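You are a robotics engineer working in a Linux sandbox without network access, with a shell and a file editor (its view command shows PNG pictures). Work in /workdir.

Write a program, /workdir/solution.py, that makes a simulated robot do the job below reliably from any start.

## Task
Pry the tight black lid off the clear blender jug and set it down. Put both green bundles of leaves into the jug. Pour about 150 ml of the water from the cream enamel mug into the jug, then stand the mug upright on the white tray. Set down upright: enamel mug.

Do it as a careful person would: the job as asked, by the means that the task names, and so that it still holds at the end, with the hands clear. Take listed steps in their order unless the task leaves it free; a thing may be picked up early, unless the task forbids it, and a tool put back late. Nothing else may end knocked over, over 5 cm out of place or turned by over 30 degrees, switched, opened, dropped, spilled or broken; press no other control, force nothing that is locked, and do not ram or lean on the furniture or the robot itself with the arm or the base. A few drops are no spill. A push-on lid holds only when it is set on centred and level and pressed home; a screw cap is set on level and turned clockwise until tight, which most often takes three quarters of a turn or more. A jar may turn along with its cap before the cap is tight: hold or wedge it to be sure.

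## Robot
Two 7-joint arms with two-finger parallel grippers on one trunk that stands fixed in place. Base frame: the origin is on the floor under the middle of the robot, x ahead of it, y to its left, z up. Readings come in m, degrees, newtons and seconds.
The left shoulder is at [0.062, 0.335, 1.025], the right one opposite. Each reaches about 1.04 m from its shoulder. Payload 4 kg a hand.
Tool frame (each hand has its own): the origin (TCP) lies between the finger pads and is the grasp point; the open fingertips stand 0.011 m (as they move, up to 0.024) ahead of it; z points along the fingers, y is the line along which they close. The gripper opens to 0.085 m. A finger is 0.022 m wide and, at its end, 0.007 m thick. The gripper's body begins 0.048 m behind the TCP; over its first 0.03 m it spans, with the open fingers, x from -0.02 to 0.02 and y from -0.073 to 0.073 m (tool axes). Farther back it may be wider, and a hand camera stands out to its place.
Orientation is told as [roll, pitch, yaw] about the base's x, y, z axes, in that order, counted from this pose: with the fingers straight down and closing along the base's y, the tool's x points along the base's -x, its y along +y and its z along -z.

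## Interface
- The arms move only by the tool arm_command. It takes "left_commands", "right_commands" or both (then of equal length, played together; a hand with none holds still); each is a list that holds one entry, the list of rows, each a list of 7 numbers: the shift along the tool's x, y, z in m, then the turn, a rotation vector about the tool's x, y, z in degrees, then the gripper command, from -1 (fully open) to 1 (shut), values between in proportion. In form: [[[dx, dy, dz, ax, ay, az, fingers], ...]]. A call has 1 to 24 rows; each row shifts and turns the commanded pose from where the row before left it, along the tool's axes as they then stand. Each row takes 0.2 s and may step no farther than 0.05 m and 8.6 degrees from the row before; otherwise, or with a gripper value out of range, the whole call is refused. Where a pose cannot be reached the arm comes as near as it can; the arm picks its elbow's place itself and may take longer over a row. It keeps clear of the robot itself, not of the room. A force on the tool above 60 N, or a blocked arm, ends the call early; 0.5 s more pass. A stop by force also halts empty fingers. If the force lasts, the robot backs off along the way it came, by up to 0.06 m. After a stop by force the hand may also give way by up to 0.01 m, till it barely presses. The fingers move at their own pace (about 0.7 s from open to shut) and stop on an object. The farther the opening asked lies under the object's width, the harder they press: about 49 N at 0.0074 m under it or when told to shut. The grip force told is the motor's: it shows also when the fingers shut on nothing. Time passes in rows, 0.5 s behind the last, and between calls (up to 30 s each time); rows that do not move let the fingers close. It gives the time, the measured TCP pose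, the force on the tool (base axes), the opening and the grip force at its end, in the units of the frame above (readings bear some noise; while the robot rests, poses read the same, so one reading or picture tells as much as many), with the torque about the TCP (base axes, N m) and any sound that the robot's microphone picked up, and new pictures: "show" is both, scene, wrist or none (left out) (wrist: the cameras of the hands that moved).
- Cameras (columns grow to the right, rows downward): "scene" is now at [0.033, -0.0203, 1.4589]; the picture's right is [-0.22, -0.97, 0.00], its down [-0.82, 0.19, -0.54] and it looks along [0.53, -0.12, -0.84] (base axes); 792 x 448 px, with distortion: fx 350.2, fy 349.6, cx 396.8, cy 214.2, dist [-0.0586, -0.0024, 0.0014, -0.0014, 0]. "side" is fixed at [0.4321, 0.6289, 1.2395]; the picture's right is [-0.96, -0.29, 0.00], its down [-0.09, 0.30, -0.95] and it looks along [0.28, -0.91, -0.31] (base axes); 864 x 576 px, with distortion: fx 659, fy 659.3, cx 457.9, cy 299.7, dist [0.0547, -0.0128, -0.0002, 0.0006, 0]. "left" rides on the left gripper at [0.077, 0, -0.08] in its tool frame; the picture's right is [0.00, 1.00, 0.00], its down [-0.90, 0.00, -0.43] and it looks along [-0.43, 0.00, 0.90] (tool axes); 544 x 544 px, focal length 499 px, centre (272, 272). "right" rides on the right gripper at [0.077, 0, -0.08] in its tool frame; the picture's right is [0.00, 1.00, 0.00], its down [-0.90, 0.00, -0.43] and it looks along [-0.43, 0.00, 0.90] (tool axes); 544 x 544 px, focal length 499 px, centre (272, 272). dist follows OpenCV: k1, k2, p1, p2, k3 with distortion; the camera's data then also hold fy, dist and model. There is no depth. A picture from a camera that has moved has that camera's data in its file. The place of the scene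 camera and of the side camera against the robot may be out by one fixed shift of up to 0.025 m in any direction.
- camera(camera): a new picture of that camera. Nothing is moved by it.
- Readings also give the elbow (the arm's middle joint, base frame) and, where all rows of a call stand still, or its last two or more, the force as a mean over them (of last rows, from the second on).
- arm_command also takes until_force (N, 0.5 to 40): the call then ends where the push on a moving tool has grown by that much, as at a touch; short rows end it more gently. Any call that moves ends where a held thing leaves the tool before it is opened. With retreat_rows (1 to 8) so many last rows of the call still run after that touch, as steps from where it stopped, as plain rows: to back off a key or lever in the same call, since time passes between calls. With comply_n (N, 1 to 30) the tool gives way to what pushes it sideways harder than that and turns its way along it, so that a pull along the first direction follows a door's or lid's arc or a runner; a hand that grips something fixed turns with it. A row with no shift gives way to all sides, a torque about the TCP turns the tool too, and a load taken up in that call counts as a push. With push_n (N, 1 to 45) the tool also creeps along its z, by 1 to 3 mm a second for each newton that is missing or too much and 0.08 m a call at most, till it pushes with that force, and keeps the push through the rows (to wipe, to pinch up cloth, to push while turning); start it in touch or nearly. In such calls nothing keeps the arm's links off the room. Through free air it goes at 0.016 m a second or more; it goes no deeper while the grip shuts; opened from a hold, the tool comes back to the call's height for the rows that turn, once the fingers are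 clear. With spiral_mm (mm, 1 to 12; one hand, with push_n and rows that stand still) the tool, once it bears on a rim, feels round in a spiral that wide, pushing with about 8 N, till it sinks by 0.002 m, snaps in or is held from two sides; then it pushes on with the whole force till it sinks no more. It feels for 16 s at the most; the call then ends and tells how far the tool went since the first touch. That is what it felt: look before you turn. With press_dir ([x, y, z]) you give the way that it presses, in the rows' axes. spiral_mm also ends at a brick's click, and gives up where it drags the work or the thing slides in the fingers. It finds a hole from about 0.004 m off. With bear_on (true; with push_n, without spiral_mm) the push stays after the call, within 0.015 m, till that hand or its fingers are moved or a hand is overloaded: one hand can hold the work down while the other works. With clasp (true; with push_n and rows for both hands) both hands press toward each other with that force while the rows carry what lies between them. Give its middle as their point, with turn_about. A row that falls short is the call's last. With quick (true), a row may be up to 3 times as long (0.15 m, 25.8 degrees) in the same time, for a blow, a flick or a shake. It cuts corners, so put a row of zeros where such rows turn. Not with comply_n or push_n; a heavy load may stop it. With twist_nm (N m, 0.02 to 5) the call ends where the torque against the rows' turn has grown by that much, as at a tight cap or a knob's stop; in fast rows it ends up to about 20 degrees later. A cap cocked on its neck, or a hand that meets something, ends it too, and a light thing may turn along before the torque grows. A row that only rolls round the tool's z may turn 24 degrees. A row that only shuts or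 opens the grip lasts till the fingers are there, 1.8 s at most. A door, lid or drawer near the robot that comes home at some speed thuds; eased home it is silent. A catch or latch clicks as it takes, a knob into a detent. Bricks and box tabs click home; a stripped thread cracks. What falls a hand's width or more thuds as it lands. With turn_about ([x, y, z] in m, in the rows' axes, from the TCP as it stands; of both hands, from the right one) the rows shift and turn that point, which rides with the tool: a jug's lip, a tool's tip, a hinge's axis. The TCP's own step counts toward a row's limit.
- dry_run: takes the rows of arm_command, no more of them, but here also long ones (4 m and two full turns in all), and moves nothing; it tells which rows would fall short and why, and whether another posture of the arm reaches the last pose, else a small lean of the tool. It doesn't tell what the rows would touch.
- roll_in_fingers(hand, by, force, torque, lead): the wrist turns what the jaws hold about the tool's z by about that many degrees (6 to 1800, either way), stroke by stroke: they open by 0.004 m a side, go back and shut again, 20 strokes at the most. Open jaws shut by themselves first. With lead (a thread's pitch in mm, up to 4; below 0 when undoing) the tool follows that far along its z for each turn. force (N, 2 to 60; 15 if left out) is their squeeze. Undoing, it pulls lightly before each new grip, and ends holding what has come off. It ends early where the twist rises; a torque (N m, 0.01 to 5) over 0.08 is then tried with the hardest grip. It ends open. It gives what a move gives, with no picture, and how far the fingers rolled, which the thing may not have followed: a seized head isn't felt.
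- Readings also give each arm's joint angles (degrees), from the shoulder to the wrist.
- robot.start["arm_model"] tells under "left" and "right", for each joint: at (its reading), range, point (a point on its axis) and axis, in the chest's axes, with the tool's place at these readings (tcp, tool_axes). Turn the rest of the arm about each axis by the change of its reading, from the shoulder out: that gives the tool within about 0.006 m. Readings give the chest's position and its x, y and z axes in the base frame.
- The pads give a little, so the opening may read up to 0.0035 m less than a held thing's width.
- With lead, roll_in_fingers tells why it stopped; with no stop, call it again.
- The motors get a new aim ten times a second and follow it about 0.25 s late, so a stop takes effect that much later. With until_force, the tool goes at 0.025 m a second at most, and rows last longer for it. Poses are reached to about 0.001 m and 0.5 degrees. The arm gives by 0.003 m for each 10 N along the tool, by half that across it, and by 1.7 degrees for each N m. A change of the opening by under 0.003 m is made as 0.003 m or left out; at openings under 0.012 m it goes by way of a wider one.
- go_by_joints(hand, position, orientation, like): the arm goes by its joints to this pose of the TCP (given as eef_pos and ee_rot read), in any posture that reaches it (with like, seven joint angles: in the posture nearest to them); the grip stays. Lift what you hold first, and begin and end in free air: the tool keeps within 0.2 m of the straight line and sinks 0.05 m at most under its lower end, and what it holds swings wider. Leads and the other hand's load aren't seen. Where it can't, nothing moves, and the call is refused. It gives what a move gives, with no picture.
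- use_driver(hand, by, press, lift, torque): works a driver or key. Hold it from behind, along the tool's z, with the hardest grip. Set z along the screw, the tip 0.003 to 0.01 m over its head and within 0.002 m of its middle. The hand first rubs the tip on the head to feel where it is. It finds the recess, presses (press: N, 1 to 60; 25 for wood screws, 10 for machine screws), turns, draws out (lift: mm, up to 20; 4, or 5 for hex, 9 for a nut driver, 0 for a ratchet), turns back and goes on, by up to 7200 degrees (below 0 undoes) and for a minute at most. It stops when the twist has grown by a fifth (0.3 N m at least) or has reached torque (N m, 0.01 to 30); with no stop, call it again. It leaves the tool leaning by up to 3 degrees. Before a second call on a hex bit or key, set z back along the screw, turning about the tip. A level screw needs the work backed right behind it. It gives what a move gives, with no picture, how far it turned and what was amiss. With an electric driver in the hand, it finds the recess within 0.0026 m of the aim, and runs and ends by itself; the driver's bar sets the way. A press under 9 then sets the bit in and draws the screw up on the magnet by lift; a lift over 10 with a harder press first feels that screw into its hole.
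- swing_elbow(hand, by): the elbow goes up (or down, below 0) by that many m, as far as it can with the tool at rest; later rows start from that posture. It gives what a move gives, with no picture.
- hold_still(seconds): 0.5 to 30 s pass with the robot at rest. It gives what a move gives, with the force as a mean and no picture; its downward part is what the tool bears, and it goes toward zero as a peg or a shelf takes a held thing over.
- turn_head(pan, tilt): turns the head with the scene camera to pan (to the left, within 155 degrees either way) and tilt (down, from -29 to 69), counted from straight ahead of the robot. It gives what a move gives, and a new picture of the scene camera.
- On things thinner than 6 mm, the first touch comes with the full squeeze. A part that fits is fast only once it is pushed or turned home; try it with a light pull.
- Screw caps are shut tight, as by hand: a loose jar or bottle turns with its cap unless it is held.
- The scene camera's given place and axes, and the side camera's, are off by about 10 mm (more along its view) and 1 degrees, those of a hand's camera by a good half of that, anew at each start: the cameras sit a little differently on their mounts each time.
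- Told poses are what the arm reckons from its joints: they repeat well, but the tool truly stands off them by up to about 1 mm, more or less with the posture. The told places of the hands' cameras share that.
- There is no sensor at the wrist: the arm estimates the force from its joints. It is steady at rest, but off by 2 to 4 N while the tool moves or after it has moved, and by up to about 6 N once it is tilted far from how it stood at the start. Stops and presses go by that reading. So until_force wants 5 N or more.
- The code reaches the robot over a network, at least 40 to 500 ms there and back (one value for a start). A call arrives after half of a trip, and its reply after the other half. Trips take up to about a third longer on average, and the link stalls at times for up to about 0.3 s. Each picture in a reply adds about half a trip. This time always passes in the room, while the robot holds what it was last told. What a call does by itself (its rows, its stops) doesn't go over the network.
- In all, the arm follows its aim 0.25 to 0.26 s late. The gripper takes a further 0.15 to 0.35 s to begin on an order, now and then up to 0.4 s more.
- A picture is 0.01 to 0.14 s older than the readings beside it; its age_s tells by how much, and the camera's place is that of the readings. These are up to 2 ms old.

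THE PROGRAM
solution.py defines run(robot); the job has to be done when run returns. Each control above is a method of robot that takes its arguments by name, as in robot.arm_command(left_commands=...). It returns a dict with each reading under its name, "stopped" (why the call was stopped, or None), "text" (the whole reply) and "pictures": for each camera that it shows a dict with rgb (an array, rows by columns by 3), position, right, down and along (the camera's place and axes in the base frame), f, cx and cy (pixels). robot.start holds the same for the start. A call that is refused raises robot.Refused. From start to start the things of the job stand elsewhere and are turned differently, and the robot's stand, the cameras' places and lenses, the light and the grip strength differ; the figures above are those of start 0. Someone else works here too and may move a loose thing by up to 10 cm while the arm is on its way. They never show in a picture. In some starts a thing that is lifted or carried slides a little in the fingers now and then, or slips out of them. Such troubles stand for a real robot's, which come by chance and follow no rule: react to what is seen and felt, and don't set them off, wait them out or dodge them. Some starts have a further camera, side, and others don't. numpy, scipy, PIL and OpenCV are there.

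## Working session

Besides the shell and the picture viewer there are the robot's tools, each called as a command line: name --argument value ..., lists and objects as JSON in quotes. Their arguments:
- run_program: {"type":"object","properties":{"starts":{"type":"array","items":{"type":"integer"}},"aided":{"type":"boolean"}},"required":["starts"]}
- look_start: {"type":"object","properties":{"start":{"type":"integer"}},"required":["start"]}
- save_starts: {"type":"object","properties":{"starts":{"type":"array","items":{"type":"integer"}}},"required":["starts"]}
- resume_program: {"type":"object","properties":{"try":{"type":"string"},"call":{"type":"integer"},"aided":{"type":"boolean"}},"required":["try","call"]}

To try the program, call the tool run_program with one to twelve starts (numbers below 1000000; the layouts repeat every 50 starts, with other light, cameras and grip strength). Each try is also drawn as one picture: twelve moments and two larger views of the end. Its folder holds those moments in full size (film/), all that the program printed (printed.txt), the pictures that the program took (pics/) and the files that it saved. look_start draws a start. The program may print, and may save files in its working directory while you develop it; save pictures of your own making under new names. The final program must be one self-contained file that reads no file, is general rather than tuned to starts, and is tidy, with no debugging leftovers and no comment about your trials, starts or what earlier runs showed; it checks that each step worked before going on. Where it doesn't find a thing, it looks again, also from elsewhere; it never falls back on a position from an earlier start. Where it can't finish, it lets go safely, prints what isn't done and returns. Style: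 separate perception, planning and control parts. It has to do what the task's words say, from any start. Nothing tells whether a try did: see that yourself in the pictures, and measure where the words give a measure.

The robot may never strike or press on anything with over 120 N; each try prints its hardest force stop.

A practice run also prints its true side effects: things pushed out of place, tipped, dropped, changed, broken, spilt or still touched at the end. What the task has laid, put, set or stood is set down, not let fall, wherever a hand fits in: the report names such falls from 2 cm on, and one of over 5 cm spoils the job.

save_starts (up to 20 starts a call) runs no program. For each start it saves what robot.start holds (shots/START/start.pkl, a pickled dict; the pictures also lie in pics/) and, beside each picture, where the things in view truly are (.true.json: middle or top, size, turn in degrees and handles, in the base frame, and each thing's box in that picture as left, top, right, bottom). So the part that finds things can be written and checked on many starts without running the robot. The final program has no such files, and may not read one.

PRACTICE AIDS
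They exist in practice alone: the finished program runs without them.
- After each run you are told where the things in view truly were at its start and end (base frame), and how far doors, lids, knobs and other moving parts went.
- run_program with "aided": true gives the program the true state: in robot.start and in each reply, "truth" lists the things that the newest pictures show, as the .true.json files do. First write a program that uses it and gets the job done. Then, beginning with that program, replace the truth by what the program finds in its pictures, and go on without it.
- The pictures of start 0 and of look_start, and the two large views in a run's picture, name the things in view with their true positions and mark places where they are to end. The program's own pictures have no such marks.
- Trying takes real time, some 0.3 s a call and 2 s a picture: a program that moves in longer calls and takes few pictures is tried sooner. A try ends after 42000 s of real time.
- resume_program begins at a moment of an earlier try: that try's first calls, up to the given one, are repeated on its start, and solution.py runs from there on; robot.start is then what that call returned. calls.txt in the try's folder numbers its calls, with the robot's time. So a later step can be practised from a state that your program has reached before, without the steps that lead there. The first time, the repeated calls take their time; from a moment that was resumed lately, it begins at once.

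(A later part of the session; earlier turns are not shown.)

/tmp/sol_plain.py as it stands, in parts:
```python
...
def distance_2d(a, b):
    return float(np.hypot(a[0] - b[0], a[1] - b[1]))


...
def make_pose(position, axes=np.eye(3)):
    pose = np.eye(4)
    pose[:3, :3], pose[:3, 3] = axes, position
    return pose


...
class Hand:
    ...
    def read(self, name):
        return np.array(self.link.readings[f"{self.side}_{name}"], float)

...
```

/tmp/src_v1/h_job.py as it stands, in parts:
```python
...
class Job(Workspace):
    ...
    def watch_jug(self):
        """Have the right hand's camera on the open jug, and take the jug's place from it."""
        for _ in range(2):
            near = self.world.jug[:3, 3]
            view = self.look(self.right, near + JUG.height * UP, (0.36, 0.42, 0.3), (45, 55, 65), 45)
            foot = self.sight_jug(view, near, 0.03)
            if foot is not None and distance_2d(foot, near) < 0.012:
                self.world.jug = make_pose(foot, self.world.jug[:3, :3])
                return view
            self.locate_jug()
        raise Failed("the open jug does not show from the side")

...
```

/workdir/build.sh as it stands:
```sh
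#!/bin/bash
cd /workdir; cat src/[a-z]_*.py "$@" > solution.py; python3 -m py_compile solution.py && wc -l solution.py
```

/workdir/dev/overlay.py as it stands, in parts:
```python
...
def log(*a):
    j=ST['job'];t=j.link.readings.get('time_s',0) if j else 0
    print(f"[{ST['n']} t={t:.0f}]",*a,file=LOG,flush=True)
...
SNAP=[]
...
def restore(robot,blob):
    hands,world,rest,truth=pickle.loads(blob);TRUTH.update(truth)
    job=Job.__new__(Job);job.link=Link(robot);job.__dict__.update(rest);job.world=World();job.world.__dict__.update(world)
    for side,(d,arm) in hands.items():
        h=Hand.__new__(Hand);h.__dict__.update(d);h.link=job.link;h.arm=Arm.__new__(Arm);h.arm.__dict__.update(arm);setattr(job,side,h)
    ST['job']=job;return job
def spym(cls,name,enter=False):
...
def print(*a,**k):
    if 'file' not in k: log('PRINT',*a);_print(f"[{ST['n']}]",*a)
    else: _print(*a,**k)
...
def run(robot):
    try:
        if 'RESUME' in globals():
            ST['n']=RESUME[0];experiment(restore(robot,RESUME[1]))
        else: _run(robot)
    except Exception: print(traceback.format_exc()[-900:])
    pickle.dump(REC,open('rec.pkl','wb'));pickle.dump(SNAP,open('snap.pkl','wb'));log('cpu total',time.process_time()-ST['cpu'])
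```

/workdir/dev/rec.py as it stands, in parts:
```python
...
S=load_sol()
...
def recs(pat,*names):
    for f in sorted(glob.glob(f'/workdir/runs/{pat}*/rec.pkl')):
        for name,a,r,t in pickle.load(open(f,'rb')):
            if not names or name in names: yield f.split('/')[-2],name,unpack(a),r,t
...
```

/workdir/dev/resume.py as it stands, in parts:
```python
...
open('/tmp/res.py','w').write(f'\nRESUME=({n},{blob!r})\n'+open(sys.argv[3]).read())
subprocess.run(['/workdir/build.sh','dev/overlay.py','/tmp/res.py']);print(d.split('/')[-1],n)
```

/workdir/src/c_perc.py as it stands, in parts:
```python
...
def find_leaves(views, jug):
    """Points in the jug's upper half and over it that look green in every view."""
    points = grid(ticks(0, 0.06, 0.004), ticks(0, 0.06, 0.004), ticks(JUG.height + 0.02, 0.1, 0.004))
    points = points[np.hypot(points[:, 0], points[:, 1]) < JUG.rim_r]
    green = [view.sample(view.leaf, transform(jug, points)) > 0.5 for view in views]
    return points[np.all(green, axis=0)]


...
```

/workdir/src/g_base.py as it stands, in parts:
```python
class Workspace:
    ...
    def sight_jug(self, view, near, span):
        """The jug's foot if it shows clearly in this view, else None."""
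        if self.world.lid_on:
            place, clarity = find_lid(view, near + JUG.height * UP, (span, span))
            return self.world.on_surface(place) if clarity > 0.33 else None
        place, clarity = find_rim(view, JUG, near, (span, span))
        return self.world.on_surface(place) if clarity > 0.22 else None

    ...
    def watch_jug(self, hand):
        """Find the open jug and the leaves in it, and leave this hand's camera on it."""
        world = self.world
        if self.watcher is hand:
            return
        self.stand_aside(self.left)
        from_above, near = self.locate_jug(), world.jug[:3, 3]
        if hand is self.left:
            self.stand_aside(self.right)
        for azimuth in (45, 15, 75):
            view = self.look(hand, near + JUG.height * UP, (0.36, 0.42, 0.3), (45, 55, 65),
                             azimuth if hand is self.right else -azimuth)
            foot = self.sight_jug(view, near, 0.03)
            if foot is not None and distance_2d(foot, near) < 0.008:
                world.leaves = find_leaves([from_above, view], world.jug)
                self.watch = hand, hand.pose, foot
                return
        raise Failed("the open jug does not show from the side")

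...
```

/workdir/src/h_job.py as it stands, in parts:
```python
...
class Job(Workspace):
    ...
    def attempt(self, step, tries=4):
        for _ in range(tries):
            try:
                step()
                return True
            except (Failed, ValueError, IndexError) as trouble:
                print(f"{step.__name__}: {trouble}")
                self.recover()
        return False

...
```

```bash
cd /workdir; python - <<'E'
s=open('src/g_base.py').read()
s=s.replace("if clarity > 0.22 else None","if clarity > 0.28 else None").replace("distance_2d(foot, near) < 0.008:","distance_2d(foot, near) < 0.012:")
open('src/g_base.py','w').write(s)
s=open('src/h_job.py').read()
s=s.replace("except (Failed, ValueError, IndexError) as trouble:","except Exception as trouble:")
open('src/h_job.py','w').write(s)
s=open('dev/overlay.py').read()
s=s.replace("    if 'file' not in k: log('PRINT',*a);","    e=sys.exc_info()[1]\n    if e is not None and not isinstance(e,Failed) and 'file' not in k: a=(*a,traceback.format_exc()[-700:])\n    if 'file' not in k: log('PRINT',*a);")
open('dev/overlay.py','w').write(s)
E
cat > /tmp/a.py <<'E'
import sys;sys.path.insert(0,'/workdir/dev')
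from rec import *
import time
for pat in ('025_start0','025_start4','025_start14','025_start18'):
    v=[(a,r,t) for run,name,a,r,t in recs(pat,'find_rim') if run==pat and a[1] is S.JUG][:2]
    jug=S.make_pose(v[0][1][0]);c=time.process_time()
    print(pat,len(S.find_leaves([v[0][0][0],v[1][0][0]],jug)),time.process_time()-c)
E
python /tmp/a.py; ./build.sh dev/overlay.py; python -c "import solution"; rm -f log.txt
```

```text
025_start0 0 0.004684358
025_start4 0 0.003997789000000029
025_start14 0 0.004956489000000008
025_start18 0 0.004932037999999972
2316 solution.py
```

run_program --starts '[0,4,14,8]' --aided true

```text
start 0: the program ran to its end; ended at 172 s after 90 calls; force stops 0; side effects: blender jug was pushed out of place; picture: runs/026_start0/film.png
truly, at the start (base frame, m): blender jug middle [0.616, -0.455, 0.853], turned -33.0 degrees; pandan bundle middle [0.804, 0.024, 0.787], turned -176.0 degrees; pandan bundle middle [0.806, -0.036, 0.783], turned -168.0 degrees; enamel cup middle [0.596, 0.069, 0.805], turned 178.0 degrees; draining tray top [0.814, -0.113, 0.764], turned -176.0 degrees; blender lid middle [0.596, -0.442, 0.963], turned -33.0 degrees; pandan tea box middle [0.655, -0.615, 1.197], turned 0.0 degrees
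truly, at the end (base frame, m): blender jug middle [0.595, -0.224, 0.853], turned 91.0 degrees; pandan bundle middle [0.804, 0.024, 0.787], turned -176.0 degrees; pandan bundle middle [0.806, -0.036, 0.783], turned -168.0 degrees; enamel cup middle [0.596, 0.069, 0.805], turned 178.0 degrees; draining tray top [0.814, -0.113, 0.764], turned -176.0 degrees; pandan tea box middle [0.655, -0.615, 1.197], turned 0.0 degrees; blender rotor middle [0.595, -0.247, 0.783], turned to -0.0 degrees (shut 0.0, open 360.0); oven door middle [0.608, -0.796, 0.981], turned to 0.0 degrees (shut 0.0, open 88.0)
truly, parts that move: blender rotor turns from 0 (shut) to 360 (open) degrees: -0 at the start, -0 to -0 on the way, -0 at the end; oven door turns from 0 (shut) to 88 (open) degrees: 0 at the start, 0 to 0 on the way, 0 at the end; oven heat dial turns from 0 (shut) to 270 (open) degrees: 0 at the start, 0 to 0 on the way, 0 at the end; oven timer turns from 0 (shut) to 270 (open) degrees: 0 at the start, 0 to 0 on the way, 0 at the end; waffle maker lid turns from 0 (shut) to 95 (open) degrees: -0 at the start, -0 to -0 on the way, -0 at the end; waffle maker socket switch turns from -7 (shut) to 7 (open) degrees: -7 at the start, -7 to -7 on the way, -7 at the end; oven socket switch turns from -7 (shut) to 7 (open) degrees: 7 at the start, 7 to 7 on the way, 7 at the end; sideboard top drawer slides from 0 (shut) to 280 (open) mm: 0 at the start, 0 to 0 on the way, 0 at the end
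[90] load_bundle: Can't pickle <class '<run_path>.Hand'>: import of module '<run_path>' failed Traceback (most recent call last):
  File "solution.py", line 2183, in attempt
    step()
    ~~~~^^
  File "solution.py", line 2286, in g
    if enter: log('==',name);snapshot(self,name)
                             ~~~~~~~~^^^^^^^^^^^
  File "solution.py", line 2276, in snapshot
    SNAP.append((ST['n'],name,pickle.dumps((hands,job.world.__dict__,rest,TRUTH))))
                              ~~~~~~~~~~~~^^^^^^^^^^^^^^^^^^^^^^^^^^^^^^^^^^^^^^^
_pickle.PicklingError: Can't pickle <class '<run_path>.Hand'>: import of module '<run_path>' failed

[90] e(lambda step: job.attempt(step[1]), steps)]
                                  ~~~~~~~~~~~~~~~~~~~^^^^^^^^^^^^^^^^^^^^^^^^^^^^^^^^^^^^^^^^^^
  File "solution.py", line 2204, in <lambda>
    undone = [name for name, _ in itertools.dropwhile(lambda step: job.attempt(step[1]), steps)]
                                                                   ~~~~~~~~~~~^^^^^^^^^
  File "solution.py", line 2187, in attempt
    self.recover()
    ~~~~~~~~~~~~^^
  File "solution.py", line 2286, in g
    if enter: log('==',name);snapshot(self,name)
                             ~~~~~~~~^^^^^^^^^^^
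  File "solution.py", line 2276, in snapshot
    SNAP.append((ST['n'],name,pickle.dumps((hands,job.world.__dict__,rest,TRUTH))))
                              ~~~~~~~~~~~~^^^^^^^^^^^^^^^^^^^^^^^^^^^^^^^^^^^^^^^
_pickle.PicklingError: Can't pickle <class '<run_path>.Hand'>: import of module '<run_path>' failed
 name for name, _ in itertools.dropwhile(lambda step: job.attempt(step[1]), steps)]
                                                                   ~~~~~~~~~~~^^^^^^^^^
  File "solution.py", line 2187, in attempt
    self.recover()
    ~~~~~~~~~~~~^^
  File "solution.py", line 2286, in g
    if enter: log('==',name);snapshot(self,name)
                             ~~~~~~~~^^^^^^^^^^^
  File "solution.py", line 2276, in snapshot
    SNAP.append((ST['n'],name,pickle.dumps((hands,job.world.__dict__,rest,TRUTH))))
                              ~~~~~~~~~~~~^^^^^^^^^^^^^^^^^^^^^^^^^^^^^^^^^^^^^^^
_pickle.PicklingError: Can't pickle <class '<run_path>.Hand'>: import of module '<run_path>' failed

start 4: the program ran to its end; ended at 141 s after 69 calls; force stops 0; side effects: none; picture: runs/026_start4/film.png
truly, at the start (base frame, m): blender jug middle [0.722, -0.35, 0.853], turned 63.0 degrees; pandan bundle middle [0.833, 0.035, 0.787], turned 100.0 degrees; pandan bundle middle [0.774, 0.027, 0.783], turned 108.0 degrees; enamel cup middle [0.789, 0.25, 0.805], turned -84.0 degrees; draining tray top [0.698, 0.011, 0.764], turned 100.0 degrees; pandan tea box middle [0.655, -0.615, 1.197], turned 0.0 degrees; oven door middle [0.608, -0.796, 0.981], turned to 0.0 degrees (shut 0.0, open 88.0)
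truly, at the end (base frame, m): blender jug middle [0.723, -0.349, 0.853], turned 67.0 degrees; pandan bundle middle [0.833, 0.035, 0.787], turned 100.0 degrees; pandan bundle middle [0.774, 0.027, 0.783], turned 108.0 degrees; enamel cup middle [0.789, 0.25, 0.805], turned -84.0 degrees; draining tray top [0.698, 0.011, 0.764], turned 100.0 degrees; pandan tea box middle [0.655, -0.615, 1.197], turned 0.0 degrees; oven door middle [0.608, -0.796, 0.981], turned to 0.0 degrees (shut 0.0, open 88.0); waffle maker middle [0.775, -0.73, 1.204], turned -90.0 degrees; blender rotor middle [0.713, -0.371, 0.783], turned to -0.0 degrees (shut 0.0, open 360.0); waffle maker lid middle [0.778, -0.73, 1.251], turned to -0.0 degrees (shut 0.0, open 95.0); waffle maker cord middle [0.898, -0.519, 0.942]; blender lid middle [0.601, -0.251, 0.778], turned 63.0 degrees
truly, parts that move: oven door turns from 0 (shut) to 88 (open) degrees: 0 at the start, 0 to 0 on the way, 0 at the end; oven heat dial turns from 0 (shut) to 270 (open) degrees: 0 at the start, 0 to 0 on the way, 0 at the end; oven timer turns from 0 (shut) to 270 (open) degrees: 0 at the start, 0 to 0 on the way, 0 at the end; waffle maker lid turns from 0 (shut) to 95 (open) degrees: -0 at the start, -0 to -0 on the way, -0 at the end; blender rotor turns from 0 (shut) to 360 (open) degrees: -0 at the start, -0 to -0 on the way, -0 at the end; waffle maker socket switch turns from -7 (shut) to 7 (open) degrees: -7 at the start, -7 to -7 on the way, -7 at the end; oven socket switch turns from -7 (shut) to 7 (open) degrees: 7 at the start, 7 to 7 on the way, 7 at the end; sideboard top drawer slides from 0 (shut) to 280 (open) mm: 0 at the start, 0 to 0 on the way, 0 at the end
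[69] load_bundle: Can't pickle <class '<run_path>.Hand'>: import of module '<run_path>' failed Traceback (most recent call last):
  File "solution.py", line 2183, in attempt
    step()
    ~~~~^^
  File "solution.py", line 2286, in g
    if enter: log('==',name);snapshot(self,name)
                             ~~~~~~~~^^^^^^^^^^^
  File "solution.py", line 2276, in snapshot
    SNAP.append((ST['n'],name,pickle.dumps((hands,job.world.__dict__,rest,TRUTH))))
                              ~~~~~~~~~~~~^^^^^^^^^^^^^^^^^^^^^^^^^^^^^^^^^^^^^^^
_pickle.PicklingError: Can't pickle <class '<run_path>.Hand'>: import of module '<run_path>' failed

[69] e(lambda step: job.attempt(step[1]), steps)]
                                  ~~~~~~~~~~~~~~~~~~~^^^^^^^^^^^^^^^^^^^^^^^^^^^^^^^^^^^^^^^^^^
  File "solution.py", line 2204, in <lambda>
    undone = [name for name, _ in itertools.dropwhile(lambda step: job.attempt(step[1]), steps)]
                                                                   ~~~~~~~~~~~^^^^^^^^^
  File "solution.py", line 2187, in attempt
    self.recover()
    ~~~~~~~~~~~~^^
  File "solution.py", line 2286, in g
    if enter: log('==',name);snapshot(self,name)
                             ~~~~~~~~^^^^^^^^^^^
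  File "solution.py", line 2276, in snapshot
    SNAP.append((ST['n'],name,pickle.dumps((hands,job.world.__dict__,rest,TRUTH))))
                              ~~~~~~~~~~~~^^^^^^^^^^^^^^^^^^^^^^^^^^^^^^^^^^^^^^^
_pickle.PicklingError: Can't pickle <class '<run_path>.Hand'>: import of module '<run_path>' failed
 name for name, _ in itertools.dropwhile(lambda step: job.attempt(step[1]), steps)]
                                                                   ~~~~~~~~~~~^^^^^^^^^
  File "solution.py", line 2187, in attempt
    self.recover()
    ~~~~~~~~~~~~^^
  File "solution.py", line 2286, in g
    if enter: log('==',name);snapshot(self,name)
                             ~~~~~~~~^^^^^^^^^^^
  File "solution.py", line 2276, in snapshot
    SNAP.append((ST['n'],name,pickle.dumps((hands,job.world.__dict__,rest,TRUTH))))
                              ~~~~~~~~~~~~^^^^^^^^^^^^^^^^^^^^^^^^^^^^^^^^^^^^^^^
_pickle.PicklingError: Can't pickle <class '<run_path>.Hand'>: import of module '<run_path>' failed

start 14: the program ran to its end; ended at 165 s after 85 calls; force stops 0; side effects: blender jug was pushed out of place; picture: runs/026_start14/film.png
truly, at the start (base frame, m): blender jug middle [0.796, -0.357, 0.853], turned -99.0 degrees; pandan bundle middle [0.866, -0.066, 0.787], turned 51.0 degrees; pandan bundle middle [0.821, -0.027, 0.783], turned 59.0 degrees; enamel cup middle [0.657, 0.336, 0.805], turned -83.0 degrees; draining tray top [0.759, 0.019, 0.764], turned 52.0 degrees; pandan tea box middle [0.705, -0.565, 1.197], turned 0.0 degrees; oven door middle [0.658, -0.746, 0.981], turned to 0.0 degrees (shut 0.0, open 88.0)
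truly, at the end (base frame, m): blender jug middle [0.644, -0.147, 0.853], turned -179.0 degrees; pandan bundle middle [0.866, -0.066, 0.787], turned 51.0 degrees; pandan bundle middle [0.821, -0.027, 0.783], turned 59.0 degrees; enamel cup middle [0.657, 0.336, 0.805], turned -83.0 degrees; draining tray top [0.759, 0.019, 0.764], turned 52.0 degrees; pandan tea box middle [0.705, -0.565, 1.197], turned 0.0 degrees; blender rotor middle [0.667, -0.146, 0.783], turned to 0.0 degrees (shut 0.0, open 360.0); blender lid middle [0.66, -0.437, 0.778], turned 121.0 degrees
truly, parts that move: oven door turns from 0 (shut) to 88 (open) degrees: 0 at the start, 0 to 0 on the way, 0 at the end; oven heat dial turns from 0 (shut) to 270 (open) degrees: 0 at the start, 0 to 0 on the way, 0 at the end; waffle maker lid turns from 0 (shut) to 95 (open) degrees: -0 at the start, -0 to -0 on the way, -0 at the end; blender rotor turns from 0 (shut) to 360 (open) degrees: 0 at the start, 0 to 0 on the way, 0 at the end; sideboard top drawer slides from 0 (shut) to 280 (open) mm: 0 at the start, 0 to 0 on the way, 0 at the end; waffle maker socket switch turns from -7 (shut) to 7 (open) degrees: -7 at the start, -7 to -7 on the way, -7 at the end; oven socket switch turns from -7 (shut) to 7 (open) degrees: 7 at the start, 7 to 7 on the way, 7 at the end
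[85] load_bundle: Can't pickle <class '<run_path>.Hand'>: import of module '<run_path>' failed Traceback (most recent call last):
  File "solution.py", line 2183, in attempt
    step()
    ~~~~^^
  File "solution.py", line 2286, in g
    if enter: log('==',name);snapshot(self,name)
                             ~~~~~~~~^^^^^^^^^^^
  File "solution.py", line 2276, in snapshot
    SNAP.append((ST['n'],name,pickle.dumps((hands,job.world.__dict__,rest,TRUTH))))
                              ~~~~~~~~~~~~^^^^^^^^^^^^^^^^^^^^^^^^^^^^^^^^^^^^^^^
_pickle.PicklingError: Can't pickle <class '<run_path>.Hand'>: import of module '<run_path>' failed

[85] e(lambda step: job.attempt(step[1]), steps)]
                                  ~~~~~~~~~~~~~~~~~~~^^^^^^^^^^^^^^^^^^^^^^^^^^^^^^^^^^^^^^^^^^
  File "solution.py", line 2204, in <lambda>
    undone = [name for name, _ in itertools.dropwhile(lambda step: job.attempt(step[1]), steps)]
                                                                   ~~~~~~~~~~~^^^^^^^^^
  File "solution.py", line 2187, in attempt
    self.recover()
    ~~~~~~~~~~~~^^
  File "solution.py", line 2286, in g
    if enter: log('==',name);snapshot(self,name)
                             ~~~~~~~~^^^^^^^^^^^
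  File "solution.py", line 2276, in snapshot
    SNAP.append((ST['n'],name,pickle.dumps((hands,job.world.__dict__,rest,TRUTH))))
                              ~~~~~~~~~~~~^^^^^^^^^^^^^^^^^^^^^^^^^^^^^^^^^^^^^^^
_pickle.PicklingError: Can't pickle <class '<run_path>.Hand'>: import of module '<run_path>' failed
 name for name, _ in itertools.dropwhile(lambda step: job.attempt(step[1]), steps)]
                                                                   ~~~~~~~~~~~^^^^^^^^^
  File "solution.py", line 2187, in attempt
    self.recover()
    ~~~~~~~~~~~~^^
  File "solution.py", line 2286, in g
    if enter: log('==',name);snapshot(self,name)
                             ~~~~~~~~^^^^^^^^^^^
  File "solution.py", line 2276, in snapshot
    SNAP.append((ST['n'],name,pickle.dumps((hands,job.world.__dict__,rest,TRUTH))))
                              ~~~~~~~~~~~~^^^^^^^^^^^^^^^^^^^^^^^^^^^^^^^^^^^^^^^
_pickle.PicklingError: Can't pickle <class '<run_path>.Hand'>: import of module '<run_path>' failed

start 8: the program ran to its end; ended at 163 s after 86 calls; force stops 0; side effects: blender jug was pushed out of place; picture: runs/026_start8/film.png
truly, at the start (base frame, m): blender jug middle [0.708, -0.441, 0.853], turned -172.0 degrees; pandan bundle middle [0.903, -0.087, 0.787], turned 101.0 degrees; pandan bundle middle [0.845, -0.095, 0.783], turned 109.0 degrees; enamel cup middle [0.726, 0.162, 0.805], turned -59.0 degrees; draining tray top [0.769, -0.113, 0.764], turned 101.0 degrees
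truly, at the end (base frame, m): blender jug middle [0.634, -0.316, 0.853], turned 147.0 degrees; pandan bundle middle [0.903, -0.087, 0.787], turned 101.0 degrees; pandan bundle middle [0.845, -0.095, 0.783], turned 109.0 degrees; enamel cup middle [0.726, 0.162, 0.805], turned -59.0 degrees; draining tray top [0.769, -0.113, 0.764], turned 101.0 degrees; pandan tea box middle [0.705, -0.565, 1.197], turned 0.0 degrees; oven door middle [0.658, -0.746, 0.981], turned to 0.0 degrees (shut 0.0, open 88.0); blender rotor middle [0.653, -0.329, 0.783], turned to 0.0 degrees (shut 0.0, open 360.0); waffle maker middle [0.825, -0.68, 1.204], turned -90.0 degrees; waffle maker lid middle [0.828, -0.68, 1.251], turned to -0.0 degrees (shut 0.0, open 95.0)
truly, parts that move: oven door turns from 0 (shut) to 88 (open) degrees: 0 at the start, 0 to 0 on the way, 0 at the end; oven heat dial turns from 0 (shut) to 270 (open) degrees: 0 at the start, 0 to 0 on the way, 0 at the end; blender rotor turns from 0 (shut) to 360 (open) degrees: -0 at the start, -0 to -0 on the way, 0 at the end; waffle maker lid turns from 0 (shut) to 95 (open) degrees: -0 at the start, -0 to -0 on the way, -0 at the end; waffle maker socket switch turns from -7 (shut) to 7 (open) degrees: -7 at the start, -7 to -7 on the way, -7 at the end; sideboard top drawer slides from 0 (shut) to 280 (open) mm: 0 at the start, 0 to 0 on the way, 0 at the end; oven socket switch turns from -7 (shut) to 7 (open) degrees: 7 at the start, 7 to 7 on the way, 7 at the end
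[86] load_bundle: Can't pickle <class '<run_path>.Hand'>: import of module '<run_path>' failed Traceback (most recent call last):
  File "solution.py", line 2183, in attempt
    step()
    ~~~~^^
  File "solution.py", line 2286, in g
    if enter: log('==',name);snapshot(self,name)
                             ~~~~~~~~^^^^^^^^^^^
  File "solution.py", line 2276, in snapshot
    SNAP.append((ST['n'],name,pickle.dumps((hands,job.world.__dict__,rest,TRUTH))))
                              ~~~~~~~~~~~~^^^^^^^^^^^^^^^^^^^^^^^^^^^^^^^^^^^^^^^
_pickle.PicklingError: Can't pickle <class '<run_path>.Hand'>: import of module '<run_path>' failed

[86] e(lambda step: job.attempt(step[1]), steps)]
                                  ~~~~~~~~~~~~~~~~~~~^^^^^^^^^^^^^^^^^^^^^^^^^^^^^^^^^^^^^^^^^^
  File "solution.py", line 2204, in <lambda>
    undone = [name for name, _ in itertools.dropwhile(lambda step: job.attempt(step[1]), steps)]
                                                                   ~~~~~~~~~~~^^^^^^^^^
  File "solution.py", line 2187, in attempt
    self.recover()
    ~~~~~~~~~~~~^^
  File "solution.py", line 2286, in g
    if enter: log('==',name);snapshot(self,name)
                             ~~~~~~~~^^^^^^^^^^^
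  File "solution.py", line 2276, in snapshot
    SNAP.append((ST['n'],name,pickle.dumps((hands,job.world.__dict__,rest,TRUTH))))
                              ~~~~~~~~~~~~^^^^^^^^^^^^^^^^^^^^^^^^^^^^^^^^^^^^^^^
_pickle.PicklingError: Can't pickle <class '<run_path>.Hand'>: import of module '<run_path>' failed
 name for name, _ in itertools.dropwhile(lambda step: job.attempt(step[1]), steps)]
                                                                   ~~~~~~~~~~~^^^^^^^^^
  File "solution.py", line 2187, in attempt
    self.recover()
    ~~~~~~~~~~~~^^
  File "solution.py", line 2286, in g
    if enter: log('==',name);snapshot(self,name)
                             ~~~~~~~~^^^^^^^^^^^
  File "solution.py", line 2276, in snapshot
    SNAP.append((ST['n'],name,pickle.dumps((hands,job.world.__dict__,rest,TRUTH))))
                              ~~~~~~~~~~~~^^^^^^^^^^^^^^^^^^^^^^^^^^^^^^^^^^^^^^^
_pickle.PicklingError: Can't pickle <class '<run_path>.Hand'>: import of module '<run_path>' failed
```

```bash
cd /workdir; python - <<'E'
s=open('dev/overlay.py').read()
s=s.replace("    SNAP.append(","    if rest.get('watch'): rest['watch']=(rest['watch'][0].side,*rest['watch'][1:])\n    SNAP.append(")
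s=s.replace("    ST['job']=job;return job","    if job.watch: job.watch=(getattr(job,job.watch[0]),*job.watch[1:])\n    ST['job']=job;return job")
s=s.replace("a=(*a,traceback.format_exc()[-700:])","log(traceback.format_exc())")
s=s.replace("print(traceback.format_exc()[-900:])","print('CRASH')")
open('dev/overlay.py','w').write(s)
E
./build.sh dev/overlay.py; python -c "import solution"; rm -f log.txt
```

```text
2318 solution.py
```

run_program --starts '[0,4]' --aided true

```text
start 0: the program ran to its end; ended at 485 s after 175 calls; force stops 0; side effects: none; picture: runs/027_start0/film.png
truly, at the start (base frame, m): blender jug middle [0.616, -0.455, 0.853], turned -33.0 degrees; pandan bundle middle [0.804, 0.024, 0.787], turned -176.0 degrees; pandan bundle middle [0.806, -0.036, 0.783], turned -168.0 degrees; enamel cup middle [0.596, 0.069, 0.805], turned 178.0 degrees; draining tray top [0.814, -0.113, 0.764], turned -176.0 degrees; blender lid middle [0.596, -0.442, 0.963], turned -33.0 degrees; pandan tea box middle [0.655, -0.615, 1.197], turned 0.0 degrees
truly, at the end (base frame, m): blender jug middle [0.615, -0.449, 0.853], turned -27.0 degrees; pandan bundle middle [0.804, 0.025, 0.787], turned -177.0 degrees; pandan bundle middle [0.6, -0.437, 0.841], turned 18.0 degrees; enamel cup middle [0.596, 0.069, 0.805], turned 178.0 degrees; draining tray top [0.814, -0.113, 0.764], turned -176.0 degrees; oven heat dial middle [0.585, -1.078, 1.03], turned to 0.0 degrees (shut 0.0, open 270.0); oven door middle [0.608, -0.796, 0.981], turned to 0.0 degrees (shut 0.0, open 88.0); oven timer middle [0.585, -1.078, 0.9], turned to 0.0 degrees (shut 0.0, open 270.0)
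truly, parts that move: blender rotor turns from 0 (shut) to 360 (open) degrees: -0 at the start, -0 to -0 on the way, 0 at the end; oven door turns from 0 (shut) to 88 (open) degrees: 0 at the start, 0 to 0 on the way, 0 at the end; oven heat dial turns from 0 (shut) to 270 (open) degrees: 0 at the start, 0 to 0 on the way, 0 at the end; oven timer turns from 0 (shut) to 270 (open) degrees: 0 at the start, 0 to 0 on the way, 0 at the end; waffle maker lid turns from 0 (shut) to 95 (open) degrees: -0 at the start, -0 to -0 on the way, -0 at the end; waffle maker socket switch turns from -7 (shut) to 7 (open) degrees: -7 at the start, -7 to -7 on the way, -7 at the end; oven socket switch turns from -7 (shut) to 7 (open) degrees: 7 at the start, 7 to 7 on the way, 7 at the end; sideboard top drawer slides from 0 (shut) to 280 (open) mm: 0 at the start, 0 to 0 on the way, 0 at the end
[123] load_bundle: there is no place to work on the jug
[131] load_bundle: there is no place to work on the jug
[139] load_bundle: there is no place to work on the jug
[147] load_bundle: there is no place to work on the jug
[175] Not done: put the second bundle in; pour the water; stand the mug on the tray

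start 4: the program ran to its end; ended at 406 s after 187 calls; force stops 0; side effects: none; picture: runs/027_start4/film.png
truly, at the start (base frame, m): blender jug middle [0.722, -0.35, 0.853], turned 63.0 degrees; pandan bundle middle [0.833, 0.035, 0.787], turned 100.0 degrees; pandan bundle middle [0.774, 0.027, 0.783], turned 108.0 degrees; enamel cup middle [0.789, 0.25, 0.805], turned -84.0 degrees; draining tray top [0.698, 0.011, 0.764], turned 100.0 degrees; pandan tea box middle [0.655, -0.615, 1.197], turned 0.0 degrees; oven door middle [0.608, -0.796, 0.981], turned to 0.0 degrees (shut 0.0, open 88.0)
truly, at the end (base frame, m): blender jug middle [0.723, -0.348, 0.853], turned 66.0 degrees; pandan bundle middle [0.723, -0.348, 0.851], turned 123.0 degrees; pandan bundle middle [0.699, -0.391, 0.853], turned 172.0 degrees; enamel cup middle [0.788, 0.249, 0.805], turned -86.0 degrees; draining tray top [0.698, 0.011, 0.764], turned 100.0 degrees; oven heat dial middle [0.585, -1.078, 1.03], turned to 0.0 degrees (shut 0.0, open 270.0); oven door middle [0.608, -0.796, 0.981], turned to 0.0 degrees (shut 0.0, open 88.0); oven timer middle [0.585, -1.078, 0.9], turned to 0.0 degrees (shut 0.0, open 270.0)
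truly, parts that move: oven door turns from 0 (shut) to 88 (open) degrees: 0 at the start, 0 to 0 on the way, 0 at the end; oven heat dial turns from 0 (shut) to 270 (open) degrees: 0 at the start, 0 to 0 on the way, 0 at the end; oven timer turns from 0 (shut) to 270 (open) degrees: 0 at the start, 0 to 0 on the way, 0 at the end; waffle maker lid turns from 0 (shut) to 95 (open) degrees: -0 at the start, -0 to -0 on the way, -0 at the end; blender rotor turns from 0 (shut) to 360 (open) degrees: -0 at the start, -4.4 to 3.6 on the way, -4.4 at the end; waffle maker socket switch turns from -7 (shut) to 7 (open) degrees: -7 at the start, -7 to -7 on the way, -7 at the end; oven socket switch turns from -7 (shut) to 7 (open) degrees: 7 at the start, 7 to 7 on the way, 7 at the end; sideboard top drawer slides from 0 (shut) to 280 (open) mm: 0 at the start, 0 to 0 on the way, 0 at the end
[135] pour_water: the left hand touched something on its way
[149] pour_water: the fingers did not close on the mug
[164] pour_water: the fingers did not close on the mug
[179] pour_water: the fingers did not close on the mug
[187] Not done: pour the water; stand the mug on the tray
```

```bash
cd /workdir; cat dev/lg.sh; W=230 bash dev/lg.sh 027_start0 88 123 v
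```

```text
#!/bin/bash
# usage: lg.sh rundir from to [v]
f=$(ls -d /workdir/runs/$1* | head -1)/log.txt
awk -v a=$2 -v b=$3 '{n=substr($1,2)+0; if(n>=a&&n<=b) print}' $f | { if [ -z "$4" ]; then grep -vE '\] +[lr] [0-9]+ p '; else cat; fi; } | sed -E 's/ +/ /g; s/0\.([0-9])/.\1/g' | cut -c1-${W:-230}
[88 t=168] travel [right, a place to look from] -> plan c=.35 [P(.451,-.381,1.097 x@45 z@45/24)] q=[-53. 12. 0. 122. -67. 80. 133.] None cpu .0
[89 t=168] find_rim [view89, JUG, [ .6007 -.2313 .76 ]] -> [[ .6013 -.2308 .76 ], .4357]
[89 t=168] find_leaves [[view87, view89], P(.601,-.231,.760 x@85 z@0/-90)] -> []
[89 t=168] == load_bundle
[90 t=171] l 1 p [.4204 .3997 1.1197] F [-2.3, .4, 3.8] open .0850 gap .0852 .1 
[91 t=175] travel [left, a place to look from] -> plan c=.28 [P(.766,.037,.978 x@-45 z@-45/64)] q=[ 18. 51. -0. 46. -13. 60. 32.] None cpu .0
[92 t=175] find_bundles [view92, [ .8075 -.0045 .785 ], [.2, .2]] -> [[ .8065 -.0355 8. ], [.8065 .0255 2. ]]
[92 t=175] workable [P(.601,-.231,.760 x@85 z@0/-90)] -> True cpu 1.5
[92 t=175] == take_bundle
[93 t=179] l 1 p [.7654 .037 .9779] F [.0, 1.3, 1.8] open .0550 gap .0552 .1 
[94 t=184] travel [left, a bundle] -> plan c=1.27 [P(.758,-.042,.880 x@8 z@8/60), P(.780,-.039,.791 x@8 z@8/60)] q=[ 36. 61. -0. 44. 25. 55. -55.] [P(.807,-.035,.785 x@8 z@0/-90), P(.020,.000,.019 x@0 z@0/60)] cpu .2
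[95 t=184] find_bundles [view95, [ .8065 -.0355 .785 ], [.15, .15]] -> [[ .8085 -.0365 9. ], [.8055 .0245 3. ]]
[96 t=189] l 19 p [ .7795 -.0391 .7917] F [-2.3, -.9, 2.2] open .0550 gap .0552 .0 
[97 t=190] l 1 p [ .7794 -.0392 .7919] F [-2.3, -.8, 2.0] open .0495 gap .0492 .1 
[98 t=192] l 2 p [ .7794 -.0391 .7919] F [-2.3, -.9, 2.1] open .0487 gap .0492 .1 
[99 t=194] l 2 p [ .7796 -.0392 .7923] F [-3.0, -.6, 1.5] open .0479 gap .048 .1 
[100 t=195] l 2 p [ .7795 -.0391 .7922] F [-1.5, 2.7, 1.6] open .0471 gap .0471 .1 
[101 t=197] l 2 p [ .7795 -.0391 .7923] F [-1.5, 2.6, 1.7] open .0463 gap .0468 1.7 
[102 t=198] l 1 p [ .7794 -.0391 .7927] F [-1.7, 2.6, 2.2] open .0432 gap .0453 7.8 
[103 t=200] TRUTH bundle [ .806 -.034 .813 -170. 35. ]
[103 t=200] l 6 p [ .7796 -.0396 .8226] F [-1.7, .3, .7] open .0432 gap .0453 8.5 
[104 t=202] TRUTH bundle [ .784 -.038 .912 -170. 34. ]
[104 t=202] l 9 p [ .7571 -.0429 .9214] F [-1.2, .0, 1.3] open .0432 gap .0453 8.1 
[104 t=202] == insert_bundle
[105 t=207] TRUTH bundle [ .617 -.223 1.095 -154. 83. ]
[106 t=210] TRUTH bundle [ .641 -.243 1.15 160. 90. ]
[107 t=212] TRUTH bundle [ .603 -.242 1.04 -62. 81. ]
[107 t=212] travel [left, the jug's mouth] -> plan c=2.17 [P(.602,-.234,1.067 x@105 z@-75/33), P(.605,-.248,.971 x@105 z@-75/33)] q=[ 33. 41. -0. 70. -62. 39. -98.] None cpu 1.0
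[108 t=212] find_rim [view108, JUG, [ .6013 -.2308 .76 ]] -> [[ .601 -.231 .76 ], .4051]
[109 t=217] TRUTH bundle [ .607 -.257 .944 -62. 81. ]
[109 t=217] l 20 p [ .6053 -.2484 .9717] F [-2.5, -.3, 3.9] open .0432 gap .0453 8.3 
[110 t=218] TRUTH bundle [ .597 -.227 .841 131. 124. ]
[110 t=218] l 1 p [ .6051 -.2484 .9718] F [-2.4, -.4, 4.3] open .0550 gap .0555 .1 
[112 t=221] l 9 p [ .6018 -.2349 1.0676] F [-.6, .2, 3.4] open .0550 gap .0555 .1 
[116 t=235] travel [left, a place to wait] -> plan c=.19 [P(.420,.400,1.120 x@-45 z@-45/50)] q=[-44. 0. 1. 106. -41. 77. 100.] None cpu .0
[117 t=239] travel [right, a place to look from] -> plan c=.21 [P(.572,-.280,1.123 x@60 z@60/64)] q=[ -9. 19. 0. 75. -25. 77. 73.] None cpu .0
[118 t=239] find_rim [view118, JUG, [ .6007 -.2313 .76 ]] -> [[ .5995 -.2312 .76 ], .7181]
[118 t=239] find_handle [JUG, [[view118, [ .5995 -.2312 .76 ]]]] -> [84, .7839]
[119 t=243] travel [right, a place to look from] -> plan c=.34 [P(.450,-.381,1.097 x@45 z@45/24)] q=[-53. 12. 0. 122. -67. 80. 133.] None cpu .0
[120 t=243] find_rim [view120, JUG, [ .5995 -.2312 .76 ]] -> [[ .6011 -.2308 .76 ], .4462]
[120 t=243] find_leaves [[view118, view120], P(.599,-.231,.760 x@84 z@0/-90)] -> arr(1377, 3)
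[120 t=243] == load_bundle
[121 t=245] l 1 p [.4196 .3996 1.1201] F [-1.9, .1, 4.1] open .0850 gap .0852 .0 
[122 t=249] travel [left, a place to look from] -> plan c=.59 [P(.765,.067,.978 x@-45 z@-45/64)] q=[ 15. 49. -0. 49. -15. 59. 35.] None cpu .0
[123 t=249] find_bundles [view123, [.8065 .0255 .785 ], [.2, .2]] -> [[.8055 .0275 0. ]]
[123 t=249] workable [P(.599,-.231,.760 x@84 z@0/-90)] -> False cpu 11.3
[123 t=249] workable [P(.599,-.231,.760 x@84 z@0/-90)] -> False cpu 11.0
[123 t=249] workable [P(.599,-.231,.760 x@124 z@0/-90)] -> False cpu 1.4
[123 t=249] workable [P(.595,-.219,.760 x@104 z@0/-90)] -> False cpu 11.8
[123 t=249] workable [P(.595,-.189,.760 x@124 z@0/-90)] -> False cpu 14.0
[123 t=249] workable [P(.640,-.189,.760 x@124 z@0/-90)] -> False cpu 1.4
[123 t=249] workable [P(.625,-.189,.760 x@104 z@0/-90)] -> False cpu 11.0
[123 t=249] workable [P(.595,-.219,.760 x@144 z@0/nan)] -> False cpu 1.7
[123 t=249] workable [P(.595,-.159,.760 x@104 z@0/-90)] -> False cpu 14.6
[123 t=249] workable [P(.595,-.129,.760 x@124 z@0/-90)] -> False cpu 11.8
[123 t=249] workable [P(.625,-.189,.760 x@144 z@0/nan)] -> False cpu 9.8
[123 t=249] workable [P(.640,-.129,.760 x@124 z@0/-90)] -> False cpu 13.1
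[123 t=249] workable [P(.595,-.159,.760 x@144 z@0/nan)] -> False cpu 14.6
[123 t=249] workable [P(.625,-.129,.760 x@104 z@0/-90)] -> False cpu 15.0
[123 t=249] workable [P(.625,-.129,.760 x@144 z@0/nan)] -> False cpu 13.8
[123 t=249] workable [P(.595,-.279,.760 x@124 z@0/-90)] -> False cpu 8.5
[123 t=249] workable [P(.625,-.249,.760 x@104 z@0/-90)] -> False cpu 9.1
[123 t=249] workable [P(.595,-.189,.760 x@84 z@0/-90)] -> False cpu 11.8
[123 t=249] workable [P(.595,-.099,.760 x@144 z@0/nan)] -> False cpu 14.8
[123 t=249] workable [P(.640,-.249,.760 x@124 z@0/-90)] -> False cpu 8.8
[123 t=249] workable [P(.625,-.249,.760 x@144 z@0/nan)] -> False cpu 7.7
[123 t=249] workable [P(.640,-.189,.760 x@84 z@0/-90)] -> False cpu 1.2
[123 t=249] workable [P(.595,-.069,.760 x@124 z@0/-90)] -> False cpu 14.9
[123 t=249] workable [P(.625,-.069,.760 x@144 z@0/nan)] -> False cpu 14.9
[123 t=249] workable [P(.599,-.231,.760 x@164 z@0/nan)] -> False cpu 1.1
[123 t=249] workable [P(.595,-.129,.760 x@84 z@0/-90)] -> False cpu 1.7
[123 t=249] workable [P(.610,-.189,.760 x@164 z@0/nan)] -> False cpu 11.1
[123 t=249] workable [P(.595,-.309,.760 x@104 z@0/-90)] -> False cpu 5.9
[123 t=249] workable [P(.595,-.279,.760 x@84 z@0/-90)] -> False cpu 8.6
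[123 t=249] workable [P(.595,-.099,.760 x@104 z@0/-90)] -> False cpu 1.5
[123 t=249] workable [P(.640,-.159,.760 x@164 z@0/nan)] -> False cpu 11.8
[123 t=249] workable [P(.640,-.129,.760 x@84 z@0/-90)] -> False cpu 1.3
[123 t=249] workable [P(.610,-.129,.760 x@164 z@0/nan)] -> False cpu 15.3
[123 t=249] workable [P(.640,-.099,.760 x@164 z@0/nan)] -> False cpu 1.0
[123 t=249] workable [P(.640,-.249,.760 x@84 z@0/-90)] -> False cpu 7.6
[123 t=249] workable [P(.625,-.309,.760 x@124 z@0/-90)] -> False cpu 7.3
[123 t=249] workable [P(.640,-.219,.760 x@164 z@0/nan)] -> False cpu 8.5
[123 t=249] workable [P(.595,-.219,.760 x@64 z@0/-90)] -> False cpu 1.3
[123 t=249] workable [P(.610,-.069,.760 x@164 z@0/nan)] -> False cpu 16.2
[123 t=249] workable [P(.595,-.309,.760 x@144 z@0/nan)] -> False cpu 6.3
[123 t=249] workable [P(.595,-.339,.760 x@124 z@0/-90)] -> False cpu 6.9
[123 t=249] PRINT load_bundle: there is no place to work on the jug
[123 t=249] == recover
```

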